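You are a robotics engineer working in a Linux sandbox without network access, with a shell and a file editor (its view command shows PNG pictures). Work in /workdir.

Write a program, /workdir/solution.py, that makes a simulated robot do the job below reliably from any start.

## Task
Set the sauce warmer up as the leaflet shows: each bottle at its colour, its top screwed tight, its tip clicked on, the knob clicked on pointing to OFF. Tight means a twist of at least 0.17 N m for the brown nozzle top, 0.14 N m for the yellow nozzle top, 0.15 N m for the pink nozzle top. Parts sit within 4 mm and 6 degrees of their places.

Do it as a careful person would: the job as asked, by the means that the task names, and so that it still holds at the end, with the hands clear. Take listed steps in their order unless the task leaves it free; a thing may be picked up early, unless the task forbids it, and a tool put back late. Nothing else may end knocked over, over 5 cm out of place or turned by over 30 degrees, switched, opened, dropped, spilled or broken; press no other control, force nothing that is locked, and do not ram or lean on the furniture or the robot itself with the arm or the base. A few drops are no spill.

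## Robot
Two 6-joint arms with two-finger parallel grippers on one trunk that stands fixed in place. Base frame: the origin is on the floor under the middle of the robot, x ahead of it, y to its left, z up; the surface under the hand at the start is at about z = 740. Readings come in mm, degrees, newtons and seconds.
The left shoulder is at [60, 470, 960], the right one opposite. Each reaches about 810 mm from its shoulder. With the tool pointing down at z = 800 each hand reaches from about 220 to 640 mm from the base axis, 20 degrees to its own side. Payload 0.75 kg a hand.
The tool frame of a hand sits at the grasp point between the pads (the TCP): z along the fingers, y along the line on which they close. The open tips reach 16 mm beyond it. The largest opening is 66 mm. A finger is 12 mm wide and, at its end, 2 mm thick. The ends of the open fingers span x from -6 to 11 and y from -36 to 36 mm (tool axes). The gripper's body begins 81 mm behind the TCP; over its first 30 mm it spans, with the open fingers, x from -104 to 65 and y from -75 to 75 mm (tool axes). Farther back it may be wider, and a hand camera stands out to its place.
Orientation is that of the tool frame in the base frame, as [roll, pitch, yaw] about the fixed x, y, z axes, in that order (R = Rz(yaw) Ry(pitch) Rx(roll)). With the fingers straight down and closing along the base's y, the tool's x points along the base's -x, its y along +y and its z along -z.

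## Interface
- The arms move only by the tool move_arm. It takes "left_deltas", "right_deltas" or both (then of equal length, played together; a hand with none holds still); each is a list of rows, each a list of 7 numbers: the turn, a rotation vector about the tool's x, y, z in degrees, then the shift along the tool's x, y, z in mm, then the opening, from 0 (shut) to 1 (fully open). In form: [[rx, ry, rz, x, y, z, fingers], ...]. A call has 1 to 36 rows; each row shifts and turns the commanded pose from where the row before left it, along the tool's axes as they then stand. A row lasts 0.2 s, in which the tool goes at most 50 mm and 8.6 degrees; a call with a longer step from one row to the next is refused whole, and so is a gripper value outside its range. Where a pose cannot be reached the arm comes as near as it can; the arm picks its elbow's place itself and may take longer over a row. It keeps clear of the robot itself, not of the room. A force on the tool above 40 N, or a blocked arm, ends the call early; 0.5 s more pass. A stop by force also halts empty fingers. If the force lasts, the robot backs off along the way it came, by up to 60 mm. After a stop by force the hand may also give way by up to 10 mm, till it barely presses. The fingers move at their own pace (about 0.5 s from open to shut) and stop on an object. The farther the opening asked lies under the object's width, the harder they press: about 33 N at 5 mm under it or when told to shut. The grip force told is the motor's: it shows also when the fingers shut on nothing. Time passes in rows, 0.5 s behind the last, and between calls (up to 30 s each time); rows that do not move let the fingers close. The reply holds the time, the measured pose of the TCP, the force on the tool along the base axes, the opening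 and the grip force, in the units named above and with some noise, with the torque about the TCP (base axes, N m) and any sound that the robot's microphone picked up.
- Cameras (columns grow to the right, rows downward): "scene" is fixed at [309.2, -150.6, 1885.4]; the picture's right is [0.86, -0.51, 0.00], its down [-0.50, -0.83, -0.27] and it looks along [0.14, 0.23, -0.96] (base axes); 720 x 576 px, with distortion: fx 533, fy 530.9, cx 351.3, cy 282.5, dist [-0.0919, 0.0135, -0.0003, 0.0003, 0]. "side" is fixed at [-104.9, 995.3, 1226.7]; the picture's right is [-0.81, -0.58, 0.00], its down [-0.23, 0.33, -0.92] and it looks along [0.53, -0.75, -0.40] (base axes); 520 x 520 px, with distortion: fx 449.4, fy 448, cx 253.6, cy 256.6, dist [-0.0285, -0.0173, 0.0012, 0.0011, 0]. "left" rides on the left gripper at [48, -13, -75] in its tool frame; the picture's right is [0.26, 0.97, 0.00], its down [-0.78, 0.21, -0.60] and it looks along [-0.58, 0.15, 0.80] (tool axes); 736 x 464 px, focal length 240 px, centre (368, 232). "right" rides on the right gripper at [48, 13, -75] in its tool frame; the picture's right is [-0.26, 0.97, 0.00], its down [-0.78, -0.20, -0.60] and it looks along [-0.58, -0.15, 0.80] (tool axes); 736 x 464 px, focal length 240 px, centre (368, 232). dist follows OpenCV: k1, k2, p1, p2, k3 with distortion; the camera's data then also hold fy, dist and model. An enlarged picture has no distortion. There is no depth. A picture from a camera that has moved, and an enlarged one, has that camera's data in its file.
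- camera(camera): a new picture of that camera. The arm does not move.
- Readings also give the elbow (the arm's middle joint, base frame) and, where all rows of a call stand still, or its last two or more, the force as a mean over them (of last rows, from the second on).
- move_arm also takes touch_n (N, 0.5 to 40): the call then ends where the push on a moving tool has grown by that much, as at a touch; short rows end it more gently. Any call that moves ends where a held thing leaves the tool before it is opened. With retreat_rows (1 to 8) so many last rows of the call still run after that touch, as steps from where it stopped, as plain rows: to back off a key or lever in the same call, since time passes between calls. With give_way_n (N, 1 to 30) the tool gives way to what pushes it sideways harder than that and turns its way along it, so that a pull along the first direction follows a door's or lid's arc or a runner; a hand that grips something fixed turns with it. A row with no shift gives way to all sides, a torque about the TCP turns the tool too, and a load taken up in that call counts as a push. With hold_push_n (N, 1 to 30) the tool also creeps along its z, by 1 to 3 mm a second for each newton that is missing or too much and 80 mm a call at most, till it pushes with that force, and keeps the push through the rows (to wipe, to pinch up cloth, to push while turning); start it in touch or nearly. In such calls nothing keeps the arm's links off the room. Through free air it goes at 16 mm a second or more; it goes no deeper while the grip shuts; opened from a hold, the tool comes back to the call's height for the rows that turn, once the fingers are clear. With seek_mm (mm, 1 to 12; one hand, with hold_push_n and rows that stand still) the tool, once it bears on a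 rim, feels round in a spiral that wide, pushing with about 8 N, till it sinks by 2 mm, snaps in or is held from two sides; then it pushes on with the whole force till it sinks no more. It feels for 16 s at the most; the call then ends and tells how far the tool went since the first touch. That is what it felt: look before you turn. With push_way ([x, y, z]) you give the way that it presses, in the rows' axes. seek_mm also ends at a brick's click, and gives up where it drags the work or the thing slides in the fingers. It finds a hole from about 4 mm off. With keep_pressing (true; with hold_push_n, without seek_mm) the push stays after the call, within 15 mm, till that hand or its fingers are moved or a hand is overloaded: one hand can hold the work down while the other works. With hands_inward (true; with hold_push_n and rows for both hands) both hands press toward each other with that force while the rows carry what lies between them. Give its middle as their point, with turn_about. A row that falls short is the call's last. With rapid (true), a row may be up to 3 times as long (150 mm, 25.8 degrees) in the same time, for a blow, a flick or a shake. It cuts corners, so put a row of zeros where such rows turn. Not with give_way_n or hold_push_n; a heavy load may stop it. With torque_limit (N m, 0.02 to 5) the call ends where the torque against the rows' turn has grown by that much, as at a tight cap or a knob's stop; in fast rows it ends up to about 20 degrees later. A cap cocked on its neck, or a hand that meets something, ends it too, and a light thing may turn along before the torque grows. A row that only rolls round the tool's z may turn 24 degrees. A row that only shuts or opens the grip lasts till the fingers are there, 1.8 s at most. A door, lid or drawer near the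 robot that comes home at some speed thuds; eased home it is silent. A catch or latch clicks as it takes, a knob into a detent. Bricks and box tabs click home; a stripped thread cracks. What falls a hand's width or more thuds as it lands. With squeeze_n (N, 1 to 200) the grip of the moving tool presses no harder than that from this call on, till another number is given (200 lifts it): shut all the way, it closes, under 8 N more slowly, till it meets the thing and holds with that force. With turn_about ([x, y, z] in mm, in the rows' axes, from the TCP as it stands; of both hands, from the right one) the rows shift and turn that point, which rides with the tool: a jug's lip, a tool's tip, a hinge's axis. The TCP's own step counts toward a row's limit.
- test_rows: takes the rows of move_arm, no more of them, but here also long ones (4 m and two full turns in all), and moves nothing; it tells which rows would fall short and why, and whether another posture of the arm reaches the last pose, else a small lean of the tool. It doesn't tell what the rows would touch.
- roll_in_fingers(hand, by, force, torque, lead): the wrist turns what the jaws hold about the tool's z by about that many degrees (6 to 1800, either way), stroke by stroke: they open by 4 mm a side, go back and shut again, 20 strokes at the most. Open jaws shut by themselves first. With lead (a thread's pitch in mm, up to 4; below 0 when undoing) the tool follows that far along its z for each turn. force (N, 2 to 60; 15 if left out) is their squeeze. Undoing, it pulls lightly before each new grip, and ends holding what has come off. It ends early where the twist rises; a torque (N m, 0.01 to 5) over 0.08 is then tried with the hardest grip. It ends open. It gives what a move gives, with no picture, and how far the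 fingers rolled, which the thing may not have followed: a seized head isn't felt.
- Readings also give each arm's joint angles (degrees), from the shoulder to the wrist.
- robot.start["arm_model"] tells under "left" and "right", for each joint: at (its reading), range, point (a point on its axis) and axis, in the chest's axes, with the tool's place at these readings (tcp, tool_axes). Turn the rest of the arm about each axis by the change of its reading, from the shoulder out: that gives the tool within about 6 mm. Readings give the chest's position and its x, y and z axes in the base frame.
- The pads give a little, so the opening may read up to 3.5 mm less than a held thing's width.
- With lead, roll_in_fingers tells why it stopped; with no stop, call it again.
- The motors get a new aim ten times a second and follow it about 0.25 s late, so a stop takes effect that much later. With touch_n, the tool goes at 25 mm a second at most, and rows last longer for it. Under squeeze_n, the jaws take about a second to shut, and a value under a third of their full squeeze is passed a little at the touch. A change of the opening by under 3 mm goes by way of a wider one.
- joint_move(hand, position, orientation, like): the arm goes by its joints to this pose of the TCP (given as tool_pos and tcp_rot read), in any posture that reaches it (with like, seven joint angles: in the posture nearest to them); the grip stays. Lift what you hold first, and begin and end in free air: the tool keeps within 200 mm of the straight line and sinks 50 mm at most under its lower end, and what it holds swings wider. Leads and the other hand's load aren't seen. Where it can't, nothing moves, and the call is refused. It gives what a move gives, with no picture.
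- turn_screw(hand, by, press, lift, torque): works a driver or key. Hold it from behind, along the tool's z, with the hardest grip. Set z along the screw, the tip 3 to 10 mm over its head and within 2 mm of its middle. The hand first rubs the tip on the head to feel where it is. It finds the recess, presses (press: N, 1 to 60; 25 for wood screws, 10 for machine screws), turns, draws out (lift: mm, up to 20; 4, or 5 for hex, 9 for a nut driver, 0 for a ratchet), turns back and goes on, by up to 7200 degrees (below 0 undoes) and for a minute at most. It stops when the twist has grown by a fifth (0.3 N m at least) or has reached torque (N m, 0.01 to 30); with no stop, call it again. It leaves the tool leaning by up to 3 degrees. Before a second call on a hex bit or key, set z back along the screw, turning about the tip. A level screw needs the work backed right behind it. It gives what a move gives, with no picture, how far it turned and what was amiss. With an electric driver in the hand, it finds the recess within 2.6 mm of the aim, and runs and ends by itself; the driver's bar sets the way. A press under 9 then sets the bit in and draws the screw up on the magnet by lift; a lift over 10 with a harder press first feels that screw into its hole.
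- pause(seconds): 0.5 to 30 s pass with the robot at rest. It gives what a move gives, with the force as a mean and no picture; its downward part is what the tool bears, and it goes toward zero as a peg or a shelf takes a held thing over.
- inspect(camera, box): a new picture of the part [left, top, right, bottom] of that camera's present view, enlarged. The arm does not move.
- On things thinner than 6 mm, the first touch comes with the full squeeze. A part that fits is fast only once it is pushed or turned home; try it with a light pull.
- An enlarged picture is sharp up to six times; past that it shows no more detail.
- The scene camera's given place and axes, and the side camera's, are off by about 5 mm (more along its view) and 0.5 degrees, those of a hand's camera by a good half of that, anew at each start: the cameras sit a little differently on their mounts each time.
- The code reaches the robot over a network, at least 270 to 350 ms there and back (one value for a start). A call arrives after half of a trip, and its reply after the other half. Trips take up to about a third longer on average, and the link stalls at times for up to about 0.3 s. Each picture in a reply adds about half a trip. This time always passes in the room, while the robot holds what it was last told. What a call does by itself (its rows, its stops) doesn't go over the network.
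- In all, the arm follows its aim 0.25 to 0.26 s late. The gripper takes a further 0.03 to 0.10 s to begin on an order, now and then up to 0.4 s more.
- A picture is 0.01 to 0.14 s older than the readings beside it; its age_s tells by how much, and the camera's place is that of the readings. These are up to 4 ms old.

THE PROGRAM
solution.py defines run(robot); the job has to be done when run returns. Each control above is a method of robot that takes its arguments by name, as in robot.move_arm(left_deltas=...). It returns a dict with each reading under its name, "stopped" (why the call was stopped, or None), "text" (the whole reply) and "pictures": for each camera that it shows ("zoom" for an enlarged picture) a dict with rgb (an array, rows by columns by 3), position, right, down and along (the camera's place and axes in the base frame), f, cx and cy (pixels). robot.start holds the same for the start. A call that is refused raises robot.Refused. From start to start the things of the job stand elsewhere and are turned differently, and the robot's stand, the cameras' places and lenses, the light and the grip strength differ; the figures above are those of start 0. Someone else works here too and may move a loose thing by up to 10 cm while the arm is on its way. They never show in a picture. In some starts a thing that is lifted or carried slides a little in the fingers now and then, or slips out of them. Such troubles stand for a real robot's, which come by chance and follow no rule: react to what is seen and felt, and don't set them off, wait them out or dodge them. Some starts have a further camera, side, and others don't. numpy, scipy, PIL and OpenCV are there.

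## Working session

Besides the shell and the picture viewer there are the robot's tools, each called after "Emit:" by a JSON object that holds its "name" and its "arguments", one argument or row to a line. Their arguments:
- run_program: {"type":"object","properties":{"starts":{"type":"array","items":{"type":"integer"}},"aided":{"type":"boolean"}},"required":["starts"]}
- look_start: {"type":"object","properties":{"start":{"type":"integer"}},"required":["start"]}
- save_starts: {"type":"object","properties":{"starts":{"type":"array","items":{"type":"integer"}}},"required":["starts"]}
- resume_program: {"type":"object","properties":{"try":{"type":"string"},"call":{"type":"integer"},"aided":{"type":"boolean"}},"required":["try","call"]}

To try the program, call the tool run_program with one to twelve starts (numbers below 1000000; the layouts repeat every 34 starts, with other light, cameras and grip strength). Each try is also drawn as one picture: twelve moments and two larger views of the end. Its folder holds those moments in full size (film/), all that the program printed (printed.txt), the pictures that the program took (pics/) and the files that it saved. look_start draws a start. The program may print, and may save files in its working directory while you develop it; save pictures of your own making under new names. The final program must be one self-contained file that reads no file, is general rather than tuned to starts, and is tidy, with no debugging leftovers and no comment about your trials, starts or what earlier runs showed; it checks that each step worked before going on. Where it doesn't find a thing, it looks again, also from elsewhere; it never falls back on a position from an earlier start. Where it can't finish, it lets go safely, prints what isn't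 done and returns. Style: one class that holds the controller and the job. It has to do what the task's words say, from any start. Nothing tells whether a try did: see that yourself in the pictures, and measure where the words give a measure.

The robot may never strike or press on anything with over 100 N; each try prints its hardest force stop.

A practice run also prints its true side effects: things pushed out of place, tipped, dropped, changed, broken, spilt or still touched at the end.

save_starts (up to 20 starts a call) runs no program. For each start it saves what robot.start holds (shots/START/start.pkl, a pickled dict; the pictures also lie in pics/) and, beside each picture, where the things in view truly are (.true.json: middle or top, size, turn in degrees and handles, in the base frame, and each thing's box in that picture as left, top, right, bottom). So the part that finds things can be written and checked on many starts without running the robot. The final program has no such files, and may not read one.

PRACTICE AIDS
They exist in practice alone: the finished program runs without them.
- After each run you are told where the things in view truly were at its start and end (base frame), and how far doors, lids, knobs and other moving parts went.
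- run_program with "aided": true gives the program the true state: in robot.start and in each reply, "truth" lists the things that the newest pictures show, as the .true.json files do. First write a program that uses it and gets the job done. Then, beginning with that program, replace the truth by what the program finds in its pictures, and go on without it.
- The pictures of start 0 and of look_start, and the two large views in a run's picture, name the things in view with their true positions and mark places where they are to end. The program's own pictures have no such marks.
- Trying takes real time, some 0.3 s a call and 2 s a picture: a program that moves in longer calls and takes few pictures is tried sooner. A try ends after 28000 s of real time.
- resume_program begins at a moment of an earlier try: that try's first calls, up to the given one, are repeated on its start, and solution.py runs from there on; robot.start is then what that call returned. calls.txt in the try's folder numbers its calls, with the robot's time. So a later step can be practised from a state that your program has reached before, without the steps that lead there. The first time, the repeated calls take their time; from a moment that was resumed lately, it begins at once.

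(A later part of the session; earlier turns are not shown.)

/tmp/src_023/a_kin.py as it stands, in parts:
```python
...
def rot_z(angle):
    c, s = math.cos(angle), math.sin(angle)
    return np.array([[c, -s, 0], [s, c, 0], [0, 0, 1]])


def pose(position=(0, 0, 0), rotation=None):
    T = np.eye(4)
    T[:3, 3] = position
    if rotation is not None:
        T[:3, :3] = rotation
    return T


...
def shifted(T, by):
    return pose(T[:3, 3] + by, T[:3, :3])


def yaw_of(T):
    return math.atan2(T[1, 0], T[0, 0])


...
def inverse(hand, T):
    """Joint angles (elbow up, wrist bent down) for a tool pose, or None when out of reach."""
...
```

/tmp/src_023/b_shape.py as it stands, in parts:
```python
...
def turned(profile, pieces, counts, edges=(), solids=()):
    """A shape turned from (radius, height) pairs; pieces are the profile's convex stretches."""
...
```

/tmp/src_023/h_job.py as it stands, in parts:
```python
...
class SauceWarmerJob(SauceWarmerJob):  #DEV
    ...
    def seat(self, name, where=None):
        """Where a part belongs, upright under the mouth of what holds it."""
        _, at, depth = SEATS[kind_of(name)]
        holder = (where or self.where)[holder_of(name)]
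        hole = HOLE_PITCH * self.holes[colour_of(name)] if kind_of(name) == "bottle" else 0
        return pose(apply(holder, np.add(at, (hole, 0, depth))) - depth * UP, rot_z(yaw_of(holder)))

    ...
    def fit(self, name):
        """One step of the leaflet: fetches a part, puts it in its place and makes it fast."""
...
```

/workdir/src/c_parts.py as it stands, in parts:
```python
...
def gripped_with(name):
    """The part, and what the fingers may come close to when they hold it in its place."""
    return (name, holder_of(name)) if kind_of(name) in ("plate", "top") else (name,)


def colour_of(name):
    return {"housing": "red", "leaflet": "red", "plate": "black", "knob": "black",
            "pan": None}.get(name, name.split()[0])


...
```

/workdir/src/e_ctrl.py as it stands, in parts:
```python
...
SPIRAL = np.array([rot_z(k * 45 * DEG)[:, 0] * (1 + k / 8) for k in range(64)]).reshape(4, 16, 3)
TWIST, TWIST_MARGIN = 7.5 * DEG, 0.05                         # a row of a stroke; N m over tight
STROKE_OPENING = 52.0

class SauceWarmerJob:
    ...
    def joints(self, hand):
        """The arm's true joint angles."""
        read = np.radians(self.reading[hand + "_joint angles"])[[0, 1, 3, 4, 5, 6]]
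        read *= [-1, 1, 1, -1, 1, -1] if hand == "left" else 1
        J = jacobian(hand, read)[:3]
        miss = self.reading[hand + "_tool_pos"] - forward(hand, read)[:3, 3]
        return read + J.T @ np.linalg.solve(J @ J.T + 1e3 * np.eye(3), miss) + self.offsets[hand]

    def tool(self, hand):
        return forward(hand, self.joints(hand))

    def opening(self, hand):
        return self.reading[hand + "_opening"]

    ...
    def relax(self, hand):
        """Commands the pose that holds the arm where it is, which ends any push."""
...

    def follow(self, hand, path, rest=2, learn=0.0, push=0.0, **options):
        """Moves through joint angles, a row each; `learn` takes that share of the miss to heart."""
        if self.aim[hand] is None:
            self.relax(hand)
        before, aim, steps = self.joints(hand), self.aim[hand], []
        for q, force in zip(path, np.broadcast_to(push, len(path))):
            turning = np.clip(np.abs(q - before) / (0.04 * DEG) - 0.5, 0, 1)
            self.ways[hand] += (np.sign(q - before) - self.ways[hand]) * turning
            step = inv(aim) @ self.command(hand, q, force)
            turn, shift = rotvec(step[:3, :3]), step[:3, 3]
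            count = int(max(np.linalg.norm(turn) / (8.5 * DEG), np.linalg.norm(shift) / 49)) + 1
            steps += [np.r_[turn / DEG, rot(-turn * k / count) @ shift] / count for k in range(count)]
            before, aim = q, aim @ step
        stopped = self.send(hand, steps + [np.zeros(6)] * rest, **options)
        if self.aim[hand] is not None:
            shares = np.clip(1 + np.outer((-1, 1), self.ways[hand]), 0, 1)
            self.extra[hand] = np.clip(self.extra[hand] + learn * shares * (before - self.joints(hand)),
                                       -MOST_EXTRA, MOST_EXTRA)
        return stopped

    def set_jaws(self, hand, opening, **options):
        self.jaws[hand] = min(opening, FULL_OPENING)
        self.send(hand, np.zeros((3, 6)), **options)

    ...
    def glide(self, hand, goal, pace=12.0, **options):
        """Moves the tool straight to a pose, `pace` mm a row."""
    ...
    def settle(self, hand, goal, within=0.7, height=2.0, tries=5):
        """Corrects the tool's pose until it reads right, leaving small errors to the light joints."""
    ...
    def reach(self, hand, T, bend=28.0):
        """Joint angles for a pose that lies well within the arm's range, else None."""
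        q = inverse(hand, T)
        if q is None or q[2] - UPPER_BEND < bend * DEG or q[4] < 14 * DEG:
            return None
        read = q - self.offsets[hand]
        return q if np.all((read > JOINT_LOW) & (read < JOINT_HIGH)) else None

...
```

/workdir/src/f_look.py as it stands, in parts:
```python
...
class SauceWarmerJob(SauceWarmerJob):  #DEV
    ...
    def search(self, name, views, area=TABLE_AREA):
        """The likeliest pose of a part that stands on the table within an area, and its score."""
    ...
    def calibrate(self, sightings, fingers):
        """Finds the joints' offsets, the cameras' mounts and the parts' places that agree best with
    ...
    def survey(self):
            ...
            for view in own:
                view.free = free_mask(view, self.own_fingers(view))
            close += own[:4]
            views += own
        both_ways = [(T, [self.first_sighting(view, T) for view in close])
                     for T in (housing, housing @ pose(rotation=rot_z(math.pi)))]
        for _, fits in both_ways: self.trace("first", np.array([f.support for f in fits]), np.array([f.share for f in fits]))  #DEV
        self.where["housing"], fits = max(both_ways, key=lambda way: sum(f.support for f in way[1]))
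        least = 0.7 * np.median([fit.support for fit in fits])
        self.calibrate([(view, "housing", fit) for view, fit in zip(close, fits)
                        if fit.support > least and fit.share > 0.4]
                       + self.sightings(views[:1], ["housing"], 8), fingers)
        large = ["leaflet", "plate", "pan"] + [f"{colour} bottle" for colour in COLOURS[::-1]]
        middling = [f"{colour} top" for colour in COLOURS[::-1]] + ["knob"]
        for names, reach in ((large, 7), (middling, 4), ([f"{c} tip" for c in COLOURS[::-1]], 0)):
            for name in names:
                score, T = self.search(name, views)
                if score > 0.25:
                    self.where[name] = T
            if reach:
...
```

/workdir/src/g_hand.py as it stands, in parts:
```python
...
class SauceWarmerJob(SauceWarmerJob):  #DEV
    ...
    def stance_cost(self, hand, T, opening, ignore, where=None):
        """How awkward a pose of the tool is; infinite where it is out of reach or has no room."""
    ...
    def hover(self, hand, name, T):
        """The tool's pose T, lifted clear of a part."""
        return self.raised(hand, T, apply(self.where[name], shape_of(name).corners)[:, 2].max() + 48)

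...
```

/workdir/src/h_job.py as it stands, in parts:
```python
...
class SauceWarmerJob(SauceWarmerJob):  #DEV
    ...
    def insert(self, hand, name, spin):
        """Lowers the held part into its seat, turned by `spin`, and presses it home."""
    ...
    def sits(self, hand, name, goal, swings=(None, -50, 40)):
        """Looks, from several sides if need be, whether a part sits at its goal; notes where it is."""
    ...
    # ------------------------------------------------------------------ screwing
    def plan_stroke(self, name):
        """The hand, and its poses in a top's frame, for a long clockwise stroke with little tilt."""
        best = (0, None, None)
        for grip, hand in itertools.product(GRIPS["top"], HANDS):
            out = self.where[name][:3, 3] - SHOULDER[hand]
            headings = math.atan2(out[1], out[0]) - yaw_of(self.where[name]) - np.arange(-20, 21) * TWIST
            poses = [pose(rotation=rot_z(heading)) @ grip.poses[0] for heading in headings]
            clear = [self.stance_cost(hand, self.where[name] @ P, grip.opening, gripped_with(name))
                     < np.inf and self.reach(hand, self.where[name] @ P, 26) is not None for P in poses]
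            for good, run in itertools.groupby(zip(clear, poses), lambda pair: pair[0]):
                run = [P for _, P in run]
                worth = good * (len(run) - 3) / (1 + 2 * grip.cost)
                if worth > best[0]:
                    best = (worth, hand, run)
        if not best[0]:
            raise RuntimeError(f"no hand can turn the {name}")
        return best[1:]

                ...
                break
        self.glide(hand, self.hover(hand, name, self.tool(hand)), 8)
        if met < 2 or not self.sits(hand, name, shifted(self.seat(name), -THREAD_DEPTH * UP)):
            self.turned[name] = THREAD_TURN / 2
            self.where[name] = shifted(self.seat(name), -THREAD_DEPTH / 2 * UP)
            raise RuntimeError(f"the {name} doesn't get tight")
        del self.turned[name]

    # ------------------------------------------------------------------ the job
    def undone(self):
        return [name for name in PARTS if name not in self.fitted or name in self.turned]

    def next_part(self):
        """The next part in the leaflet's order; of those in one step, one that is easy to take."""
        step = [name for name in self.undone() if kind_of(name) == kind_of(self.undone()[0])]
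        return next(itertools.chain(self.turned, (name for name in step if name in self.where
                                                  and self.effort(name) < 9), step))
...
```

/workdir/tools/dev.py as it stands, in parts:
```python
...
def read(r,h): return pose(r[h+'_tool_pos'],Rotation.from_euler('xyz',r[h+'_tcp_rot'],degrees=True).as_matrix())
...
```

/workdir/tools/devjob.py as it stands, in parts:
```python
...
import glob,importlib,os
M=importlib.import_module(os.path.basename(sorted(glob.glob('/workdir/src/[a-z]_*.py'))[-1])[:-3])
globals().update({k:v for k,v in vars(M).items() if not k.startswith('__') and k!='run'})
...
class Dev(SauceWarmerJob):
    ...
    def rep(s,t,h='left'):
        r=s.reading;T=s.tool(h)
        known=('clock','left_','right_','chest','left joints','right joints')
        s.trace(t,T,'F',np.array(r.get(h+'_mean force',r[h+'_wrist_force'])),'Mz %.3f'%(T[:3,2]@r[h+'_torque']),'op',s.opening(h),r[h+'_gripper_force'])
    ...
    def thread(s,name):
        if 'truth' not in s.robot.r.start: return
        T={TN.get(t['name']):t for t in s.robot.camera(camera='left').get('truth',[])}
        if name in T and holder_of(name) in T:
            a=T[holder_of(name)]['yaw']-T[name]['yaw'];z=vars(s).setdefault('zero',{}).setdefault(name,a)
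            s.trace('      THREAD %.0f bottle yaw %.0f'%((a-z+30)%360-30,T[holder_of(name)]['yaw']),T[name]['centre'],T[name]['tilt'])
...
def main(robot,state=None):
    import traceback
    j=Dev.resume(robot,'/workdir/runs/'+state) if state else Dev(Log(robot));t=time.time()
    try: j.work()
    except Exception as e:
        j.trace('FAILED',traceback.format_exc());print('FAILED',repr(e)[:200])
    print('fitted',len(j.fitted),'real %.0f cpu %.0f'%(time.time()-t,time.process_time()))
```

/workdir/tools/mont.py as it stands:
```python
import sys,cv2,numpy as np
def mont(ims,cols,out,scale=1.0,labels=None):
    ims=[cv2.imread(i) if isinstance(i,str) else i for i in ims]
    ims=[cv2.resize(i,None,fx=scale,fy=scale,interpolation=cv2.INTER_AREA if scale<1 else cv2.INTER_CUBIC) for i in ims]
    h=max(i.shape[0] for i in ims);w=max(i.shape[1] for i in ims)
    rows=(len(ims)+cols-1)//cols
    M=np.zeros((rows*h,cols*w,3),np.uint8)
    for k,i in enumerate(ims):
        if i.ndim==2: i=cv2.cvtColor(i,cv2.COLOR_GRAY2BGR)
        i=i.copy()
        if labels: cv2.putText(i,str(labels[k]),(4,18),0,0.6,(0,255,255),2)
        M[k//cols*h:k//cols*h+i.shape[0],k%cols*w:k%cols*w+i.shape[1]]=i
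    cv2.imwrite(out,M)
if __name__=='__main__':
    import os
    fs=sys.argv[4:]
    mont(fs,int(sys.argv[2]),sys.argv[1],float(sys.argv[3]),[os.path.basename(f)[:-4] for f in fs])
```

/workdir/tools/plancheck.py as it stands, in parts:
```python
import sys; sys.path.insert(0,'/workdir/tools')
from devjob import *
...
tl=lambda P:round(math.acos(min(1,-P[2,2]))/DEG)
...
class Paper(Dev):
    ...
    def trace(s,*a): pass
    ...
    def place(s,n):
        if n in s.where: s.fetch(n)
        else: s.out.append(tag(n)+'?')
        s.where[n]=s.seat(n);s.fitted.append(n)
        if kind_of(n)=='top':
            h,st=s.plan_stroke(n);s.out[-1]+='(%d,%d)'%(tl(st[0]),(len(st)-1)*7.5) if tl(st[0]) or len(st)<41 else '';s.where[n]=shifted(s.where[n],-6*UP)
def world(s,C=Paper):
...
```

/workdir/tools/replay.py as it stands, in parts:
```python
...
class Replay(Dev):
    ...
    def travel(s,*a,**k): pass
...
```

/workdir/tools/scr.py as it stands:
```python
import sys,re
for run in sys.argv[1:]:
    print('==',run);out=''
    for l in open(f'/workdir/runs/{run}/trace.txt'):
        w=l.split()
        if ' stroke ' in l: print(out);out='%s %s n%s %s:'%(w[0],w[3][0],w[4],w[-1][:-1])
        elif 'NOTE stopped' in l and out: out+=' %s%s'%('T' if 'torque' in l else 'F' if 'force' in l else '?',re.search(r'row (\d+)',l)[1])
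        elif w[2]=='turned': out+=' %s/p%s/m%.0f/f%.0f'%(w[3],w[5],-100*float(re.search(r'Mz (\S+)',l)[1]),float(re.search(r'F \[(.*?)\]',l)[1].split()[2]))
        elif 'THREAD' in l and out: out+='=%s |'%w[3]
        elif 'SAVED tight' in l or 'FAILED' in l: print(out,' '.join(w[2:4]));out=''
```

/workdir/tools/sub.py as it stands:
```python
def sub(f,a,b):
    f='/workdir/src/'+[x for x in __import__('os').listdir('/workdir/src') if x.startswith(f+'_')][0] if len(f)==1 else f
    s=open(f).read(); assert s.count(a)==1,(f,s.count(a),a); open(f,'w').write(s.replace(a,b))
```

```bash
cd /workdir && ls runs/018_start21/pics/*.png | sed -n 5,22p | tr '\n' ' '; python3 tools/mont.py view/m.png 2 0.9 $(ls runs/018_start21/pics/*right.png | sed -n 2,4p) $(ls runs/018_start21/pics/*left.png | sed -n 2p)
```

```text
runs/018_start21/pics/007_scene.png runs/018_start21/pics/010_right.png runs/018_start21/pics/012_right.png runs/018_start21/pics/015_right.png runs/018_start21/pics/017_right.png runs/018_start21/pics/020_right.png runs/018_start21/pics/022_right.png runs/018_start21/pics/025_right.png runs/018_start21/pics/027_right.png runs/018_start21/pics/031_left.png runs/018_start21/pics/034_left.png runs/018_start21/pics/036_left.png runs/018_start21/pics/039_left.png runs/018_start21/pics/041_left.png runs/018_start21/pics/044_left.png runs/018_start21/pics/046_left.png runs/018_start21/pics/049_left.png runs/018_start21/pics/052_zoom.png 
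```

View /workdir/view/m.png

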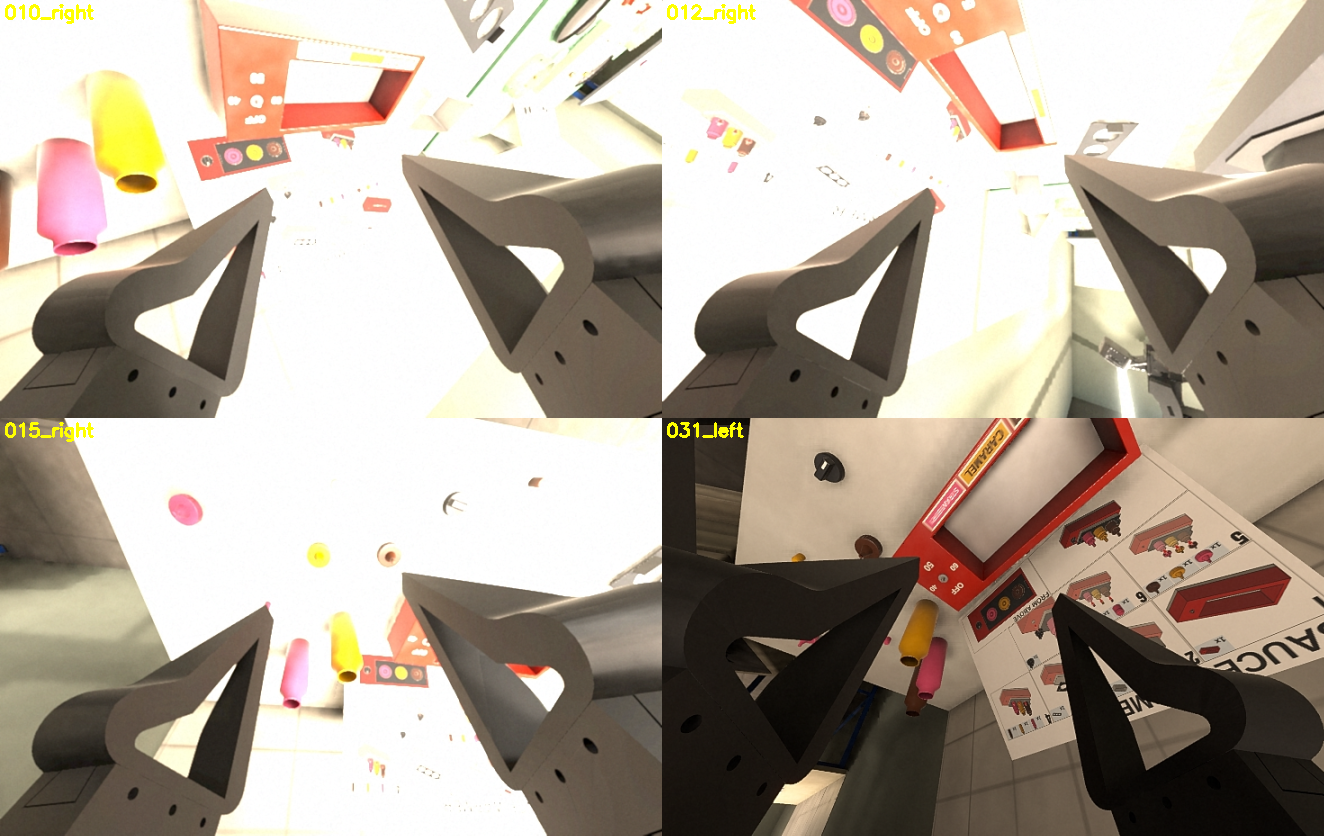

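```bash
cd /workdir && cat > /tmp/e.py <<'E'
import sys; sys.path.insert(0,'/workdir/tools')
from sub import sub
sub('f','''        least = 0.7 * np.median([fit.support for fit in fits])
        self.calibrate([(view, "housing", fit) for view, fit in zip(close, fits)
                        if fit.support > least and fit.share > 0.4]
''','''        best = np.reshape([fit.support for fit in fits], (2, 4)).max(1).repeat(4)
        self.calibrate([(view, "housing", fit) for view, fit, most in zip(close, fits, best)
                        if fit.support > 0.72 * most and fit.share > 0.4]
''')
sub('e','''    def follow(self, hand, path, rest=2, learn=0.0, push=0.0, **options):
        """Moves through joint angles, a row each; `learn` takes that share of the miss to heart."""
        if self.aim[hand] is None:
            self.relax(hand)
        before, aim, steps = self.joints(hand), self.aim[hand], []
''','''    def follow(self, hand, path, rest=2, learn=0.0, push=0.0, since=None, **options):
        """Moves through joint angles, a row each, from the present ones or those of `since`;
        `learn` takes that share of the miss to heart."""
        if self.aim[hand] is None:
            self.relax(hand)
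        before, aim, steps = self.joints(hand) if since is None else since, self.aim[hand], []
''')
sub('e','''TWIST, TWIST_MARGIN = 7.5 * DEG, 0.05                         # a row of a stroke; N m over tight
''','''LONG_STROKE, SHORT_STROKE = np.linspace(-140, 140, 36) * DEG, np.linspace(-20, 20, 11) * DEG
''')
s=open('/workdir/src/h_job.py').read()
a=s.index('    def plan_stroke');b=s.index('    # ------------------------------------------------------------------ the job')
s=s[:a]+'''    def plan_stroke(self, name, angles):
        """A clockwise stroke on a top, through as many of the angles and with as little tilt as may
        be: its hand and that hand's poses in the top's frame."""
        best = SimpleNamespace(worth=0)
        for grip, hand in itertools.product(GRIPS["top"], HANDS):
            out = self.where[name][:3, 3] - SHOULDER[hand]
            headings = math.atan2(out[1], out[0]) - yaw_of(self.where[name]) - angles
            poses = [pose(rotation=rot_z(heading)) @ grip.poses[0] @ pose(PADS * (1, 0, 0))
                     for heading in headings]
            clear = [self.stance_cost(hand, self.where[name] @ P, grip.opening, gripped_with(name))
                     < np.inf and self.reach(hand, self.where[name] @ P, 25) is not None for P in poses]
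            for good, run in itertools.groupby(zip(clear, poses), lambda pair: pair[0]):
                run = [P for _, P in run]
                worth = good * (len(run) - 3) / (1 + 2 * grip.cost)
                if worth > best.worth:
                    best = SimpleNamespace(worth=worth, hand=hand, poses=run, step=angles[1] - angles[0],
                                           short=angles is SHORT_STROKE, slip=0.15 + grip.cost / 15)
        if not best.worth:
            raise RuntimeError(f"no hand can turn the {name}")
        return best

    def turn(self, name, stroke, push, twist):
        """One stroke on a top, pressing it down, until a twist is met. Tells why it stopped."""
        def sunk(rows):
            shares = np.minimum((self.turned[name] + stroke.step * np.array([0, rows])) / THREAD_TURN, 1)
            return shifted(self.where[name], THREAD_DEPTH * (shares[0] - shares[1]) * UP)

        hand, poses = stroke.hand, stroke.poses
        self.glide(hand, self.where[name] @ poses[0], 9, learn=0.5)
        self.settle(hand, self.where[name] @ poses[0], 1.3, 1.5, 3)
        self.set_jaws(hand, 0)
        if abs(self.opening(hand) + 1 - GRIPS["top"][0].width) > 3:
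            raise RuntimeError(f"the fingers missed the {name}")
        path = np.array([inverse(hand, sunk(k) @ P) for k, P in enumerate(poses)])
        path = self.joints(hand) + (path - path[0]) * ([1, 0, 0, 1, 0, 1] if stroke.short else 1)
        self.ways[hand][1:3] = 1
        stopped = self.follow(hand, path[[0] * 8], rest=0, push=push * np.linspace(0.1, 1, 8) ** 0.7)
        self.rep("pressed", hand)  #DEV
        stopped = stopped or self.follow(hand, path[1:], rest=0, push=push, since=path[0],
                                         torque_limit=twist)
        reached = int(np.argmin(np.abs(path[:, 5] - self.joints(hand)[5])))
        self.where[name] = sunk(reached)
        self.turned[name] += reached * stroke.step
        self.rep(f"turned {self.turned[name] / DEG:.0f} push {push:.0f} {(self.tool(hand) - self.where[name] @ poses[reached])[:3, 3]}", hand)  #DEV
        self.relax(hand)
        self.set_jaws(hand, STROKE_OPENING)
        lifted = shifted(self.where[name], 2 * UP)
        self.follow(hand, [inverse(hand, lifted @ P) for P in poses[reached::-1]])
        self.thread(name)  #DEV
        return stopped or ""

    def screw(self, name):
        """Runs a top down its thread in long strokes. Then tightens it in short ones, pressing hard
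        so that its bottle stands firm, until the twist asked for has been met three times."""
        long, short = (self.plan_stroke(name, angles) for angles in (LONG_STROKE, SHORT_STROKE))
        hand, tight = long.hand, TIGHT[colour_of(name)]
        self.trace("stroke", hand, len(long.poses), len(short.poses), long.poses[0], short.poses[0])  #DEV
        self.thread(name)  #DEV
        self.jaws[hand] = STROKE_OPENING
        self.travel(hand, self.hover(hand, name, self.where[name] @ long.poses[0]))
        for _ in range(20):
            if self.turned[name] < THREAD_TURN * (1 + long.slip):
                self.turn(name, long, 5.0, tight + 0.08)
        push, met = 13.0, 0
        for attempt in range(14):
            if attempt % 3 == 2 and not met:
                self.turn(name, long, 8.0, tight + 0.08)
            stopped = self.turn(name, short, push, tight + 0.02)
            met += "torque" in stopped
            push += 0.5 if "torque" in stopped else -2 if stopped else 1.5
            if met == 3:
                break
        self.glide(hand, self.hover(hand, name, self.tool(hand)), 8)
        if met < 3 or not self.sits(hand, name, shifted(self.seat(name), -THREAD_DEPTH * UP)):
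            self.turned[name] = 0.75 * THREAD_TURN
            self.where[name] = shifted(self.seat(name), -0.75 * THREAD_DEPTH * UP)
            raise RuntimeError(f"the {name} doesn't get tight")
        del self.turned[name]

'''+s[b:]
open('/workdir/src/h_job.py','w').write(s)
sub('/workdir/tools/plancheck.py','''h,st=s.plan_stroke(n);s.out[-1]+='(%d,%d)'%(tl(st[0]),(len(st)-1)*7.5) if tl(st[0]) or len(st)<41 else \'\';''','''a,b=(s.plan_stroke(n,x) for x in (LONG_STROKE,SHORT_STROKE));s.out[-1]+='(%s%d,%d;%s%d,%d)'%(a.hand[0],tl(a.poses[0]),(len(a.poses)-1)*8,b.hand[0],tl(b.poses[0]),(len(b.poses)-1)*4) if tl(a.poses[0]) or len(a.poses)<36 else \'\';''')
sub('/workdir/tools/scr.py','''out='%s %s n%s %s:'%(w[0],w[3][0],w[4],w[-1][:-1])''','''out='%s %s n%s,%s %s %s:'%(w[0],w[3][0],w[4],w[5],w[-6][:-1],w[-1][:-1])
        elif w[2]=='pressed': out+=' (%.0f)'%float(re.search(r'F \\[(.*?)\\]',l)[1].split()[2])''')
E
python3 /tmp/e.py
cat > tools/build.py <<'E'
"""src/*.py -> solution.py (or the file given)"""
import glob,re,sys
out=[]
for f in sorted(glob.glob('/workdir/src/[a-z]_*.py')):
    for l in open(f).read().rstrip('\n').split('\n'):
        if l.rstrip().endswith('#DEV'): continue
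        out.append(l[5:] if l.startswith('#KEEP') else l)
s=re.sub(r'\n{4,}','\n\n\n','\n'.join(out))+'\n'
assert 'trace' not in s and 'DEV' not in s
compile(s,'solution.py','exec')
open(sys.argv[1] if sys.argv[1:] else '/workdir/solution.py','w').write(s)
print(s.count('\n'),'lines; longest',max(map(len,s.split('\n'))))
E
cat > tools/devsol.sh <<'E'
#!/bin/bash
# devsol.sh [state] : makes solution.py the logging stub
printf "import sys; sys.path.insert(0,'/workdir/tools')\nfrom devjob import *\ndef run(robot): main(robot${1:+,'$1'})\n" > /workdir/solution.py
E
chmod +x tools/devsol.sh; python3 tools/build.py /tmp/sol.py; (python3 tools/plancheck.py 7 8 30 10 11 & python3 tools/plancheck.py 18 31 23 24 4; wait)
```

```text
1869 lines; longest 115
7 l0/5 l0/1 >bbo:r40/8 l0/1 l30/5 r40/7 >bto:r4/2 l0/1 >yto:r4/3 l8/2 r38/7(l22,104;l16,40) >bti:r0/3 l0/2 >yti:r10/4 l10/2 r38/7 r24/10 13s
18 SLIDE[-30. -20.] >ybo:r6/2 >pti:r38/13 SLIDE[30. 20.] l0/5 l0/1 >bbo:r0/4 l12/3 l0/1 r40/5 l8/2 >yto:r0/2 l0/1 r30/6(l8,120;l4,40) l10/3 l38/7 l27/4 r16/7 20s
8 >bto:l4/2 SLIDE[  0. -80.] >bti:l32/9 SLIDE[ 0. 80.] l0/5 l0/1 >bbo:r0/2 l0/1 r40/7 r30/4 l0/1 >yto:r0/3 l0/2 r30/6(l22,120;l12,40) l0/1 l22/4 l38/6 r16/7 13s
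30 l8/6 l0/1 >bbo:r0/2 l0/1 >ybo:r20/5 l6/2 >pbo:r0/4 l12/4 l38/6 >yto:r0/3 l12/2(l8,120;l4,32) >pto:r0/4 l22/4(l22,88;l16,40) >bti:r32/7 l5/2 l16/3 >pti:r27/7 l22/4 r38/11 13s
31 SLIDE[-30. -60.] >bti:l16/7 >ybo:r12/4 >pti:r32/12 SLIDE[30. 60.] l0/4 l0/1 >bbo:r20/5 l0/1 l0/1 r30/5 l4/2 >yto:r0/2 l0/1 r30/6(l12,104;l8,40) l0/1 l38/6 l22/4 >kkn:l0/9 r16/7 19s
10 >bto:l8/3 SLIDE[  0. -60.] >pti:l27/11 SLIDE[-0. 60.] l0/5 l0/1 >bbo:r0/2 l0/1 r30/5 r20/4 l0/1 r38/7(l4,104;l4,40) r16/4(l30,104;l22,40) >bti:r0/2 l0/2 >yti:r0/4 l10/3 l22/4 r24/8 11s
23 l0/6 l0/1 >bbo:r0/2 l0/1 >ybo:r6/3 l0/1 r40/5 l30/6 l12/3 r38/6(l8,120;l4,40) >yti:r22/6 l10/3 l16/4 bti? r16/9 15s
11 SLIDE[-15. -60.] >pti:l22/9 SLIDE[15. 60.] l16/7 l0/1 >bbo:r0/2 l0/1 >ybo:r50/10 l0/1 l40/8 l0/1 l8/2 >pto:r22/5 l8/2 >bti:r22/5 l0/1 l38/6 l10/3 l24/8 11s
24 >ybo:l30/5 >yti:l0/6 l0/5 l0/1 >bbo:r40/6 l0/1 l0/1 >pbo:r20/4 l0/1 l16/3 l22/4 >pto:r0/3 l0/1 l38/5 l0/2 l0/3 l16/10 16s
4 l0/5 l0/1 >bbo:r30/6 l0/1 r40/6 >ybo:r40/6 l0/1 l0/1 >yto:r0/2 l0/1 >pto:r0/3 l12/2(l8,120;l4,40) >bti:r0/2 l0/2 >yti:r0/3 l5/2 >pti:r0/4 l16/3 l24/9 18s
```

```bash
cd /workdir && cat > /tmp/e.py <<'E'
import sys; sys.path.insert(0,'/workdir/tools')
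from sub import sub
sub('h','def plan_stroke(self, name, angles):','def plan_stroke(self, name, angles, hands=HANDS):')
sub('h','itertools.product(GRIPS["top"], HANDS)','itertools.product(GRIPS["top"], hands)')
sub('h','''        long, short = (self.plan_stroke(name, angles) for angles in (LONG_STROKE, SHORT_STROKE))
        hand, tight = long.hand, TIGHT[colour_of(name)]
''','''        long = self.plan_stroke(name, LONG_STROKE)
        hand, tight = long.hand, TIGHT[colour_of(name)]
        short = self.plan_stroke(name, SHORT_STROKE, [hand])
''')
sub('h','''        self.jaws[hand] = STROKE_OPENING
        self.travel(hand, self.hover(hand, name, self.where[name] @ long.poses[0]))
''','''        self.jaws[hand] = FULL_OPENING
        self.travel(hand, self.hover(hand, name, self.where[name] @ short.poses[0]))
        self.sits(hand, name, self.where[name], [None])
        self.jaws[hand] = STROKE_OPENING
        self.travel(hand, self.hover(hand, name, self.where[name] @ long.poses[0]))
''')
E
python3 /tmp/e.py; tools/devsol.sh
```

```text
(no output)
```

Emit:
{"name": "run_program", "arguments": {
  "starts": [7,8,12,10,31,18],
  "aided": true
}}

```text
start 7: the program ran to its end; ended at 1586 s after 776 calls; force stops 2, the hardest at 40 N; side effects: none; picture: runs/027_start7/film.png
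truly, at the start (base frame, mm): warmer housing middle [511.0, 100.0, 788.0], turned -88.0 degrees; water pan middle [533.0, 427.0, 782.0], turned -98.0 degrees; bottle plate middle [322.0, 352.0, 757.0], turned -73.0 degrees; brown squeeze bottle middle [727.0, -245.0, 814.0], turned -160.0 degrees; yellow squeeze bottle middle [381.0, -102.0, 814.0], turned 5.0 degrees; pink squeeze bottle middle [617.0, -216.0, 814.0], turned -154.0 degrees; brown nozzle top middle [508.0, -154.0, 761.0], turned -94.0 degrees; brown tip cap middle [380.0, -330.0, 749.0], turned -22.0 degrees; yellow nozzle top middle [371.0, -230.0, 761.0], turned 136.0 degrees; yellow tip cap middle [606.0, -299.0, 749.0], turned -85.0 degrees; pink nozzle top middle [531.0, -221.0, 761.0], turned -76.0 degrees; pink tip cap middle [578.0, -120.0, 749.0], turned 52.0 degrees; thermostat knob middle [332.0, -30.0, 753.0], turned 74.0 degrees; leaflet middle [711.0, 83.0, 873.0], turned -90.0 degrees
truly, at the end (base frame, mm): warmer housing middle [511.0, 100.0, 788.0], turned -88.0 degrees; water pan middle [515.0, 131.0, 802.0], turned 92.0 degrees; bottle plate middle [514.0, 130.0, 851.0], turned -88.0 degrees; brown squeeze bottle middle [511.0, 202.0, 838.0], turned 78.0 degrees; yellow squeeze bottle middle [514.0, 131.0, 838.0], turned 122.0 degrees; pink squeeze bottle middle [516.0, 61.0, 838.0], turned -132.0 degrees; brown nozzle top middle [511.0, 202.0, 921.0], turned 134.0 degrees; brown tip cap middle [511.0, 202.0, 942.0], turned -34.0 degrees; yellow nozzle top middle [514.0, 131.0, 921.0], turned -10.0 degrees; yellow tip cap middle [514.0, 131.0, 942.0], turned 8.0 degrees; pink nozzle top middle [516.0, 61.0, 921.0], turned 14.0 degrees; pink tip cap middle [516.0, 61.0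, 942.0], turned 55.0 degrees; thermostat knob middle [520.0, -19.0, 840.0], turned -91.0 degrees
fitted 12 real 1303 cpu 79

start 8: the program ran to its end; ended at 314 s after 146 calls; force stops 1, the hardest at 40 N; side effects: sw housing is still touched; picture: runs/027_start8/film.png
truly, at the start (base frame, mm): warmer housing middle [479.0, 76.0, 788.0], turned -93.0 degrees; water pan middle [541.0, 451.0, 782.0], turned -89.0 degrees; bottle plate middle [338.0, 378.0, 757.0], turned -57.0 degrees; brown squeeze bottle middle [566.0, -348.0, 814.0], turned 30.0 degrees; yellow squeeze bottle middle [546.0, -133.0, 814.0], turned -87.0 degrees; pink squeeze bottle middle [603.0, -222.0, 814.0], turned -75.0 degrees; brown nozzle top middle [303.0, -53.0, 761.0], turned -27.0 degrees; brown tip cap middle [582.0, 22.0, 749.0], turned -143.0 degrees; yellow nozzle top middle [443.0, -215.0, 761.0], turned 101.0 degrees; yellow tip cap middle [335.0, -111.0, 749.0], turned 79.0 degrees; pink nozzle top middle [336.0, -289.0, 761.0], turned 150.0 degrees; pink tip cap middle [311.0, -198.0, 749.0], turned -51.0 degrees; thermostat knob middle [276.0, 49.0, 753.0], turned -18.0 degrees; leaflet middle [717.0, 107.0, 873.0], turned -91.0 degrees
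truly, at the end (base frame, mm): warmer housing middle [399.0, 68.0, 788.0], turned -93.0 degrees; water pan middle [541.0, 451.0, 782.0], turned -89.0 degrees; bottle plate middle [338.0, 378.0, 757.0], turned -57.0 degrees; brown squeeze bottle middle [566.0, -348.0, 814.0], turned 30.0 degrees; yellow squeeze bottle middle [546.0, -133.0, 814.0], turned -87.0 degrees; pink squeeze bottle middle [603.0, -222.0, 814.0], turned -75.0 degrees; brown nozzle top middle [349.0, 597.0, 761.0], turned 48.0 degrees; brown tip cap middle [396.0, 514.0, 749.0], turned -22.0 degrees; yellow nozzle top middle [443.0, -215.0, 761.0], turned 101.0 degrees; yellow tip cap middle [325.0, -108.0, 749.0], turned 84.0 degrees; pink nozzle top middle [336.0, -289.0, 761.0], turned 150.0 degrees; pink tip cap middle [311.0, -198.0, 749.0], turned -51.0 degrees; thermostat knob middle [276.0, 49.0, 753.0], turned -18.0 degrees; leaflet middle [717.0, 107.0, 873.0], turned -91.0 degrees
Trouble: the left arm was stopped in row 8 (left hand): the force on the tool passed its limit at 40 N (the readings are from after the stop); the commanded pose is now the measured one.
FAILED KeyError('housing')
fitted 0 real 285 cpu 46

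start 12: the program ran to its end; ended at 1585 s after 765 calls; force stops 1, the hardest at 40 N; side effects: none; picture: runs/027_start12/film.png
truly, at the start (base frame, mm): warmer housing middle [455.0, 212.0, 788.0], turned -95.0 degrees; water pan middle [536.0, 514.0, 782.0], turned -93.0 degrees; bottle plate middle [373.0, 554.0, 757.0], turned -83.0 degrees; brown squeeze bottle middle [715.0, -243.0, 814.0], turned -31.0 degrees; yellow squeeze bottle middle [535.0, -16.0, 814.0], turned -53.0 degrees; pink squeeze bottle middle [576.0, -161.0, 814.0], turned 178.0 degrees; brown nozzle top middle [408.0, 9.0, 761.0], turned -106.0 degrees; brown tip cap middle [259.0, 55.0, 749.0], turned 93.0 degrees; yellow nozzle top middle [388.0, -101.0, 761.0], turned -36.0 degrees; yellow tip cap middle [509.0, -245.0, 749.0], turned 177.0 degrees; pink nozzle top middle [364.0, -167.0, 761.0], turned 171.0 degrees; pink tip cap middle [318.0, 240.0, 749.0], turned -43.0 degrees; thermostat knob middle [276.0, 135.0, 753.0], turned 73.0 degrees; leaflet middle [713.0, 200.0, 873.0], turned -91.0 degrees
truly, at the end (base frame, mm): warmer housing middle [455.0, 212.0, 788.0], turned -95.0 degrees; water pan middle [464.0, 242.0, 802.0], turned 85.0 degrees; bottle plate middle [463.0, 243.0, 851.0], turned -95.0 degrees; brown squeeze bottle middle [470.0, 315.0, 838.0], turned 179.0 degrees; yellow squeeze bottle middle [463.0, 242.0, 838.0], turned -98.0 degrees; pink squeeze bottle middle [455.0, 173.0, 839.0], turned -15.0 degrees; brown nozzle top middle [470.0, 315.0, 921.0], turned -54.0 degrees; brown tip cap middle [470.0, 315.0, 942.0], turned 116.0 degrees; yellow nozzle top middle [463.0, 242.0, 921.0], turned 173.0 degrees; yellow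 tip cap middle [463.0, 242.0, 942.0], turned 171.0 degrees; pink nozzle top middle [455.0, 173.0, 921.0], turned 76.0 degrees; pink tip cap middle [455.0, 173.0, 942.0], turned -32.0 degrees; thermostat knob middle [449.0, 93.0, 840.0], turned -98.0 degrees
Trouble: the brown top isn't where it was.
fitted 12 real 1337 cpu 81

start 10: the program ran to its end; ended at 276 s after 131 calls; force stops 1, the hardest at 40 N; side effects: sw housing is still touched; picture: runs/027_start10/film.png
truly, at the start (base frame, mm): warmer housing middle [470.0, 40.0, 788.0], turned -90.0 degrees; water pan middle [536.0, 371.0, 782.0], turned -97.0 degrees; bottle plate middle [348.0, 344.0, 757.0], turned -101.0 degrees; brown squeeze bottle middle [583.0, -344.0, 814.0], turned 144.0 degrees; yellow squeeze bottle middle [529.0, -193.0, 814.0], turned 172.0 degrees; pink squeeze bottle middle [640.0, -256.0, 814.0], turned -124.0 degrees; brown nozzle top middle [317.0, -82.0, 761.0], turned -63.0 degrees; brown tip cap middle [299.0, -399.0, 749.0], turned -76.0 degrees; yellow nozzle top middle [380.0, -293.0, 761.0], turned 63.0 degrees; yellow tip cap middle [366.0, -225.0, 749.0], turned 61.0 degrees; pink nozzle top middle [396.0, -380.0, 761.0], turned 154.0 degrees; pink tip cap middle [592.0, 39.0, 749.0], turned -109.0 degrees; thermostat knob middle [376.0, -153.0, 753.0], turned -2.0 degrees
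truly, at the end (base frame, mm): warmer housing middle [450.0, 37.0, 788.0], turned -85.0 degrees; water pan middle [536.0, 371.0, 782.0], turned -97.0 degrees; bottle plate middle [348.0, 344.0, 757.0], turned -101.0 degrees; brown squeeze bottle middle [583.0, -344.0, 814.0], turned 144.0 degrees; yellow squeeze bottle middle [529.0, -193.0, 814.0], turned 172.0 degrees; pink squeeze bottle middle [640.0, -256.0, 814.0], turned -124.0 degrees; brown nozzle top middle [341.0, 644.0, 761.0], turned 12.0 degrees; brown tip cap middle [299.0, -399.0, 749.0], turned -76.0 degrees; yellow nozzle top middle [380.0, -293.0, 761.0], turned 63.0 degrees; yellow tip cap middle [366.0, -225.0, 749.0], turned 61.0 degrees; pink nozzle top middle [396.0, -380.0, 761.0], turned 154.0 degrees; pink tip cap middle [592.0, 39.0, 749.0], turned -109.0 degrees; thermostat knob middle [376.0, -153.0, 753.0], turned -2.0 degrees; leaflet middle [726.0, 101.0, 873.0], turned -89.0 degrees
Trouble: the left arm was stopped in row 14 (left hand): the force on the tool passed its limit at 40 N (the readings are from after the stop); the commanded pose is now the measured one.
FAILED KeyError('housing')
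fitted 0 real 269 cpu 43

start 31: the program ran to its end; ended at 350 s after 168 calls; force stops 1, the hardest at 40 N; side effects: sw housing is still touched; picture: runs/027_start31/film.png
truly, at the start (base frame, mm): warmer housing middle [470.0, 90.0, 788.0], turned -90.0 degrees; water pan middle [584.0, 496.0, 782.0], turned -150.0 degrees; bottle plate middle [357.0, 467.0, 757.0], turned -101.0 degrees; brown squeeze bottle middle [604.0, -354.0, 814.0], turned 177.0 degrees; yellow squeeze bottle middle [571.0, -126.0, 814.0], turned -99.0 degrees; pink squeeze bottle middle [560.0, -242.0, 814.0], turned -89.0 degrees; brown nozzle top middle [317.0, -51.0, 761.0], turned -31.0 degrees; brown tip cap middle [565.0, 59.0, 749.0], turned 66.0 degrees; yellow nozzle top middle [418.0, -133.0, 761.0], turned -36.0 degrees; yellow tip cap middle [289.0, -186.0, 749.0], turned 170.0 degrees; pink nozzle top middle [392.0, -341.0, 761.0], turned -57.0 degrees; pink tip cap middle [578.0, -41.0, 749.0], turned -180.0 degrees; thermostat knob middle [312.0, 61.0, 753.0], turned 120.0 degrees; leaflet middle [723.0, 1.0, 873.0], turned -87.0 degrees
truly, at the end (base frame, mm): warmer housing middle [429.0, 98.0, 788.0], turned -88.0 degrees; water pan middle [584.0, 496.0, 782.0], turned -150.0 degrees; bottle plate middle [357.0, 467.0, 757.0], turned -101.0 degrees; brown squeeze bottle middle [604.0, -354.0, 814.0], turned 177.0 degrees; yellow squeeze bottle middle [283.0, 119.0, 814.0], turned -83.0 degrees; pink squeeze bottle middle [560.0, -242.0, 814.0], turned -89.0 degrees; brown nozzle top middle [317.0, -51.0, 761.0], turned -31.0 degrees; brown tip cap middle [508.0, 620.0, 749.0], turned 141.0 degrees; yellow nozzle top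 middle [418.0, -133.0, 761.0], turned -36.0 degrees; yellow tip cap middle [289.0, -186.0, 749.0], turned 170.0 degrees; pink nozzle top middle [392.0, -341.0, 761.0], turned -57.0 degrees; pink tip cap middle [265.0, -102.0, 749.0], turned -135.0 degrees; thermostat knob middle [312.0, 61.0, 753.0], turned 120.0 degrees; leaflet middle [723.0, 1.0, 873.0], turned -87.0 degrees
Trouble: the left arm was stopped in row 6 (left hand): the force on the tool passed its limit at 40 N (the readings are from after the stop); the commanded pose is now the measured one.
FAILED KeyError('housing')
fitted 0 real 307 cpu 49

start 18: the program ran to its end; ended at 279 s after 129 calls; force stops 2, the hardest at 40 N; side effects: sw housing is still touched; picture: runs/027_start18/film.png
truly, at the start (base frame, mm): warmer housing middle [472.0, 107.0, 788.0], turned -89.0 degrees; water pan middle [536.0, 490.0, 782.0], turned 98.0 degrees; bottle plate middle [352.0, 420.0, 757.0], turned -71.0 degrees; brown squeeze bottle middle [484.0, -246.0, 814.0], turned -2.0 degrees; yellow squeeze bottle middle [526.0, -138.0, 814.0], turned -4.0 degrees; pink squeeze bottle middle [598.0, -236.0, 814.0], turned 130.0 degrees; brown nozzle top middle [349.0, -38.0, 761.0], turned 8.0 degrees; brown tip cap middle [362.0, 47.0, 749.0], turned 56.0 degrees; yellow nozzle top middle [390.0, -266.0, 761.0], turned -114.0 degrees; yellow tip cap middle [389.0, -101.0, 749.0], turned -57.0 degrees; pink nozzle top middle [573.0, -346.0, 761.0], turned -108.0 degrees; pink tip cap middle [570.0, -28.0, 749.0], turned 30.0 degrees; thermostat knob middle [302.0, 60.0, 753.0], turned -100.0 degrees; leaflet middle [699.0, 39.0, 873.0], turned -88.0 degrees
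truly, at the end (base frame, mm): warmer housing middle [468.0, 115.0, 788.0], turned -86.0 degrees; water pan middle [536.0, 490.0, 782.0], turned 98.0 degrees; bottle plate middle [352.0, 420.0, 757.0], turned -71.0 degrees; brown squeeze bottle middle [484.0, -246.0, 814.0], turned -2.0 degrees; yellow squeeze bottle middle [275.0, 0.0, 814.0], turned 26.0 degrees; pink squeeze bottle middle [598.0, -236.0, 814.0], turned 130.0 degrees; brown nozzle top middle [349.0, -38.0, 761.0], turned 8.0 degrees; brown tip cap middle [362.0, 47.0, 749.0], turned 56.0 degrees; yellow nozzle top middle [390.0, -266.0, 761.0], turned -114.0 degrees; yellow tip cap middle [389.0, -101.0, 749.0], turned -57.0 degrees; pink nozzle top middle [573.0, -346.0, 761.0], turned -108.0 degrees; pink tip cap middle [339.0, -121.0, 749.0], turned 59.0 degrees; thermostat knob middle [302.0, 60.0, 753.0], turned -100.0 degrees; leaflet middle [699.0, 39.0, 873.0], turned -88.0 degrees
Trouble: the left arm was stopped in row 4 (left hand): the force on the tool passed its limit at 40 N (the readings are from after the stop); the commanded pose is now the measured one.
FAILED KeyError('housing')
fitted 0 real 259 cpu 45
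```

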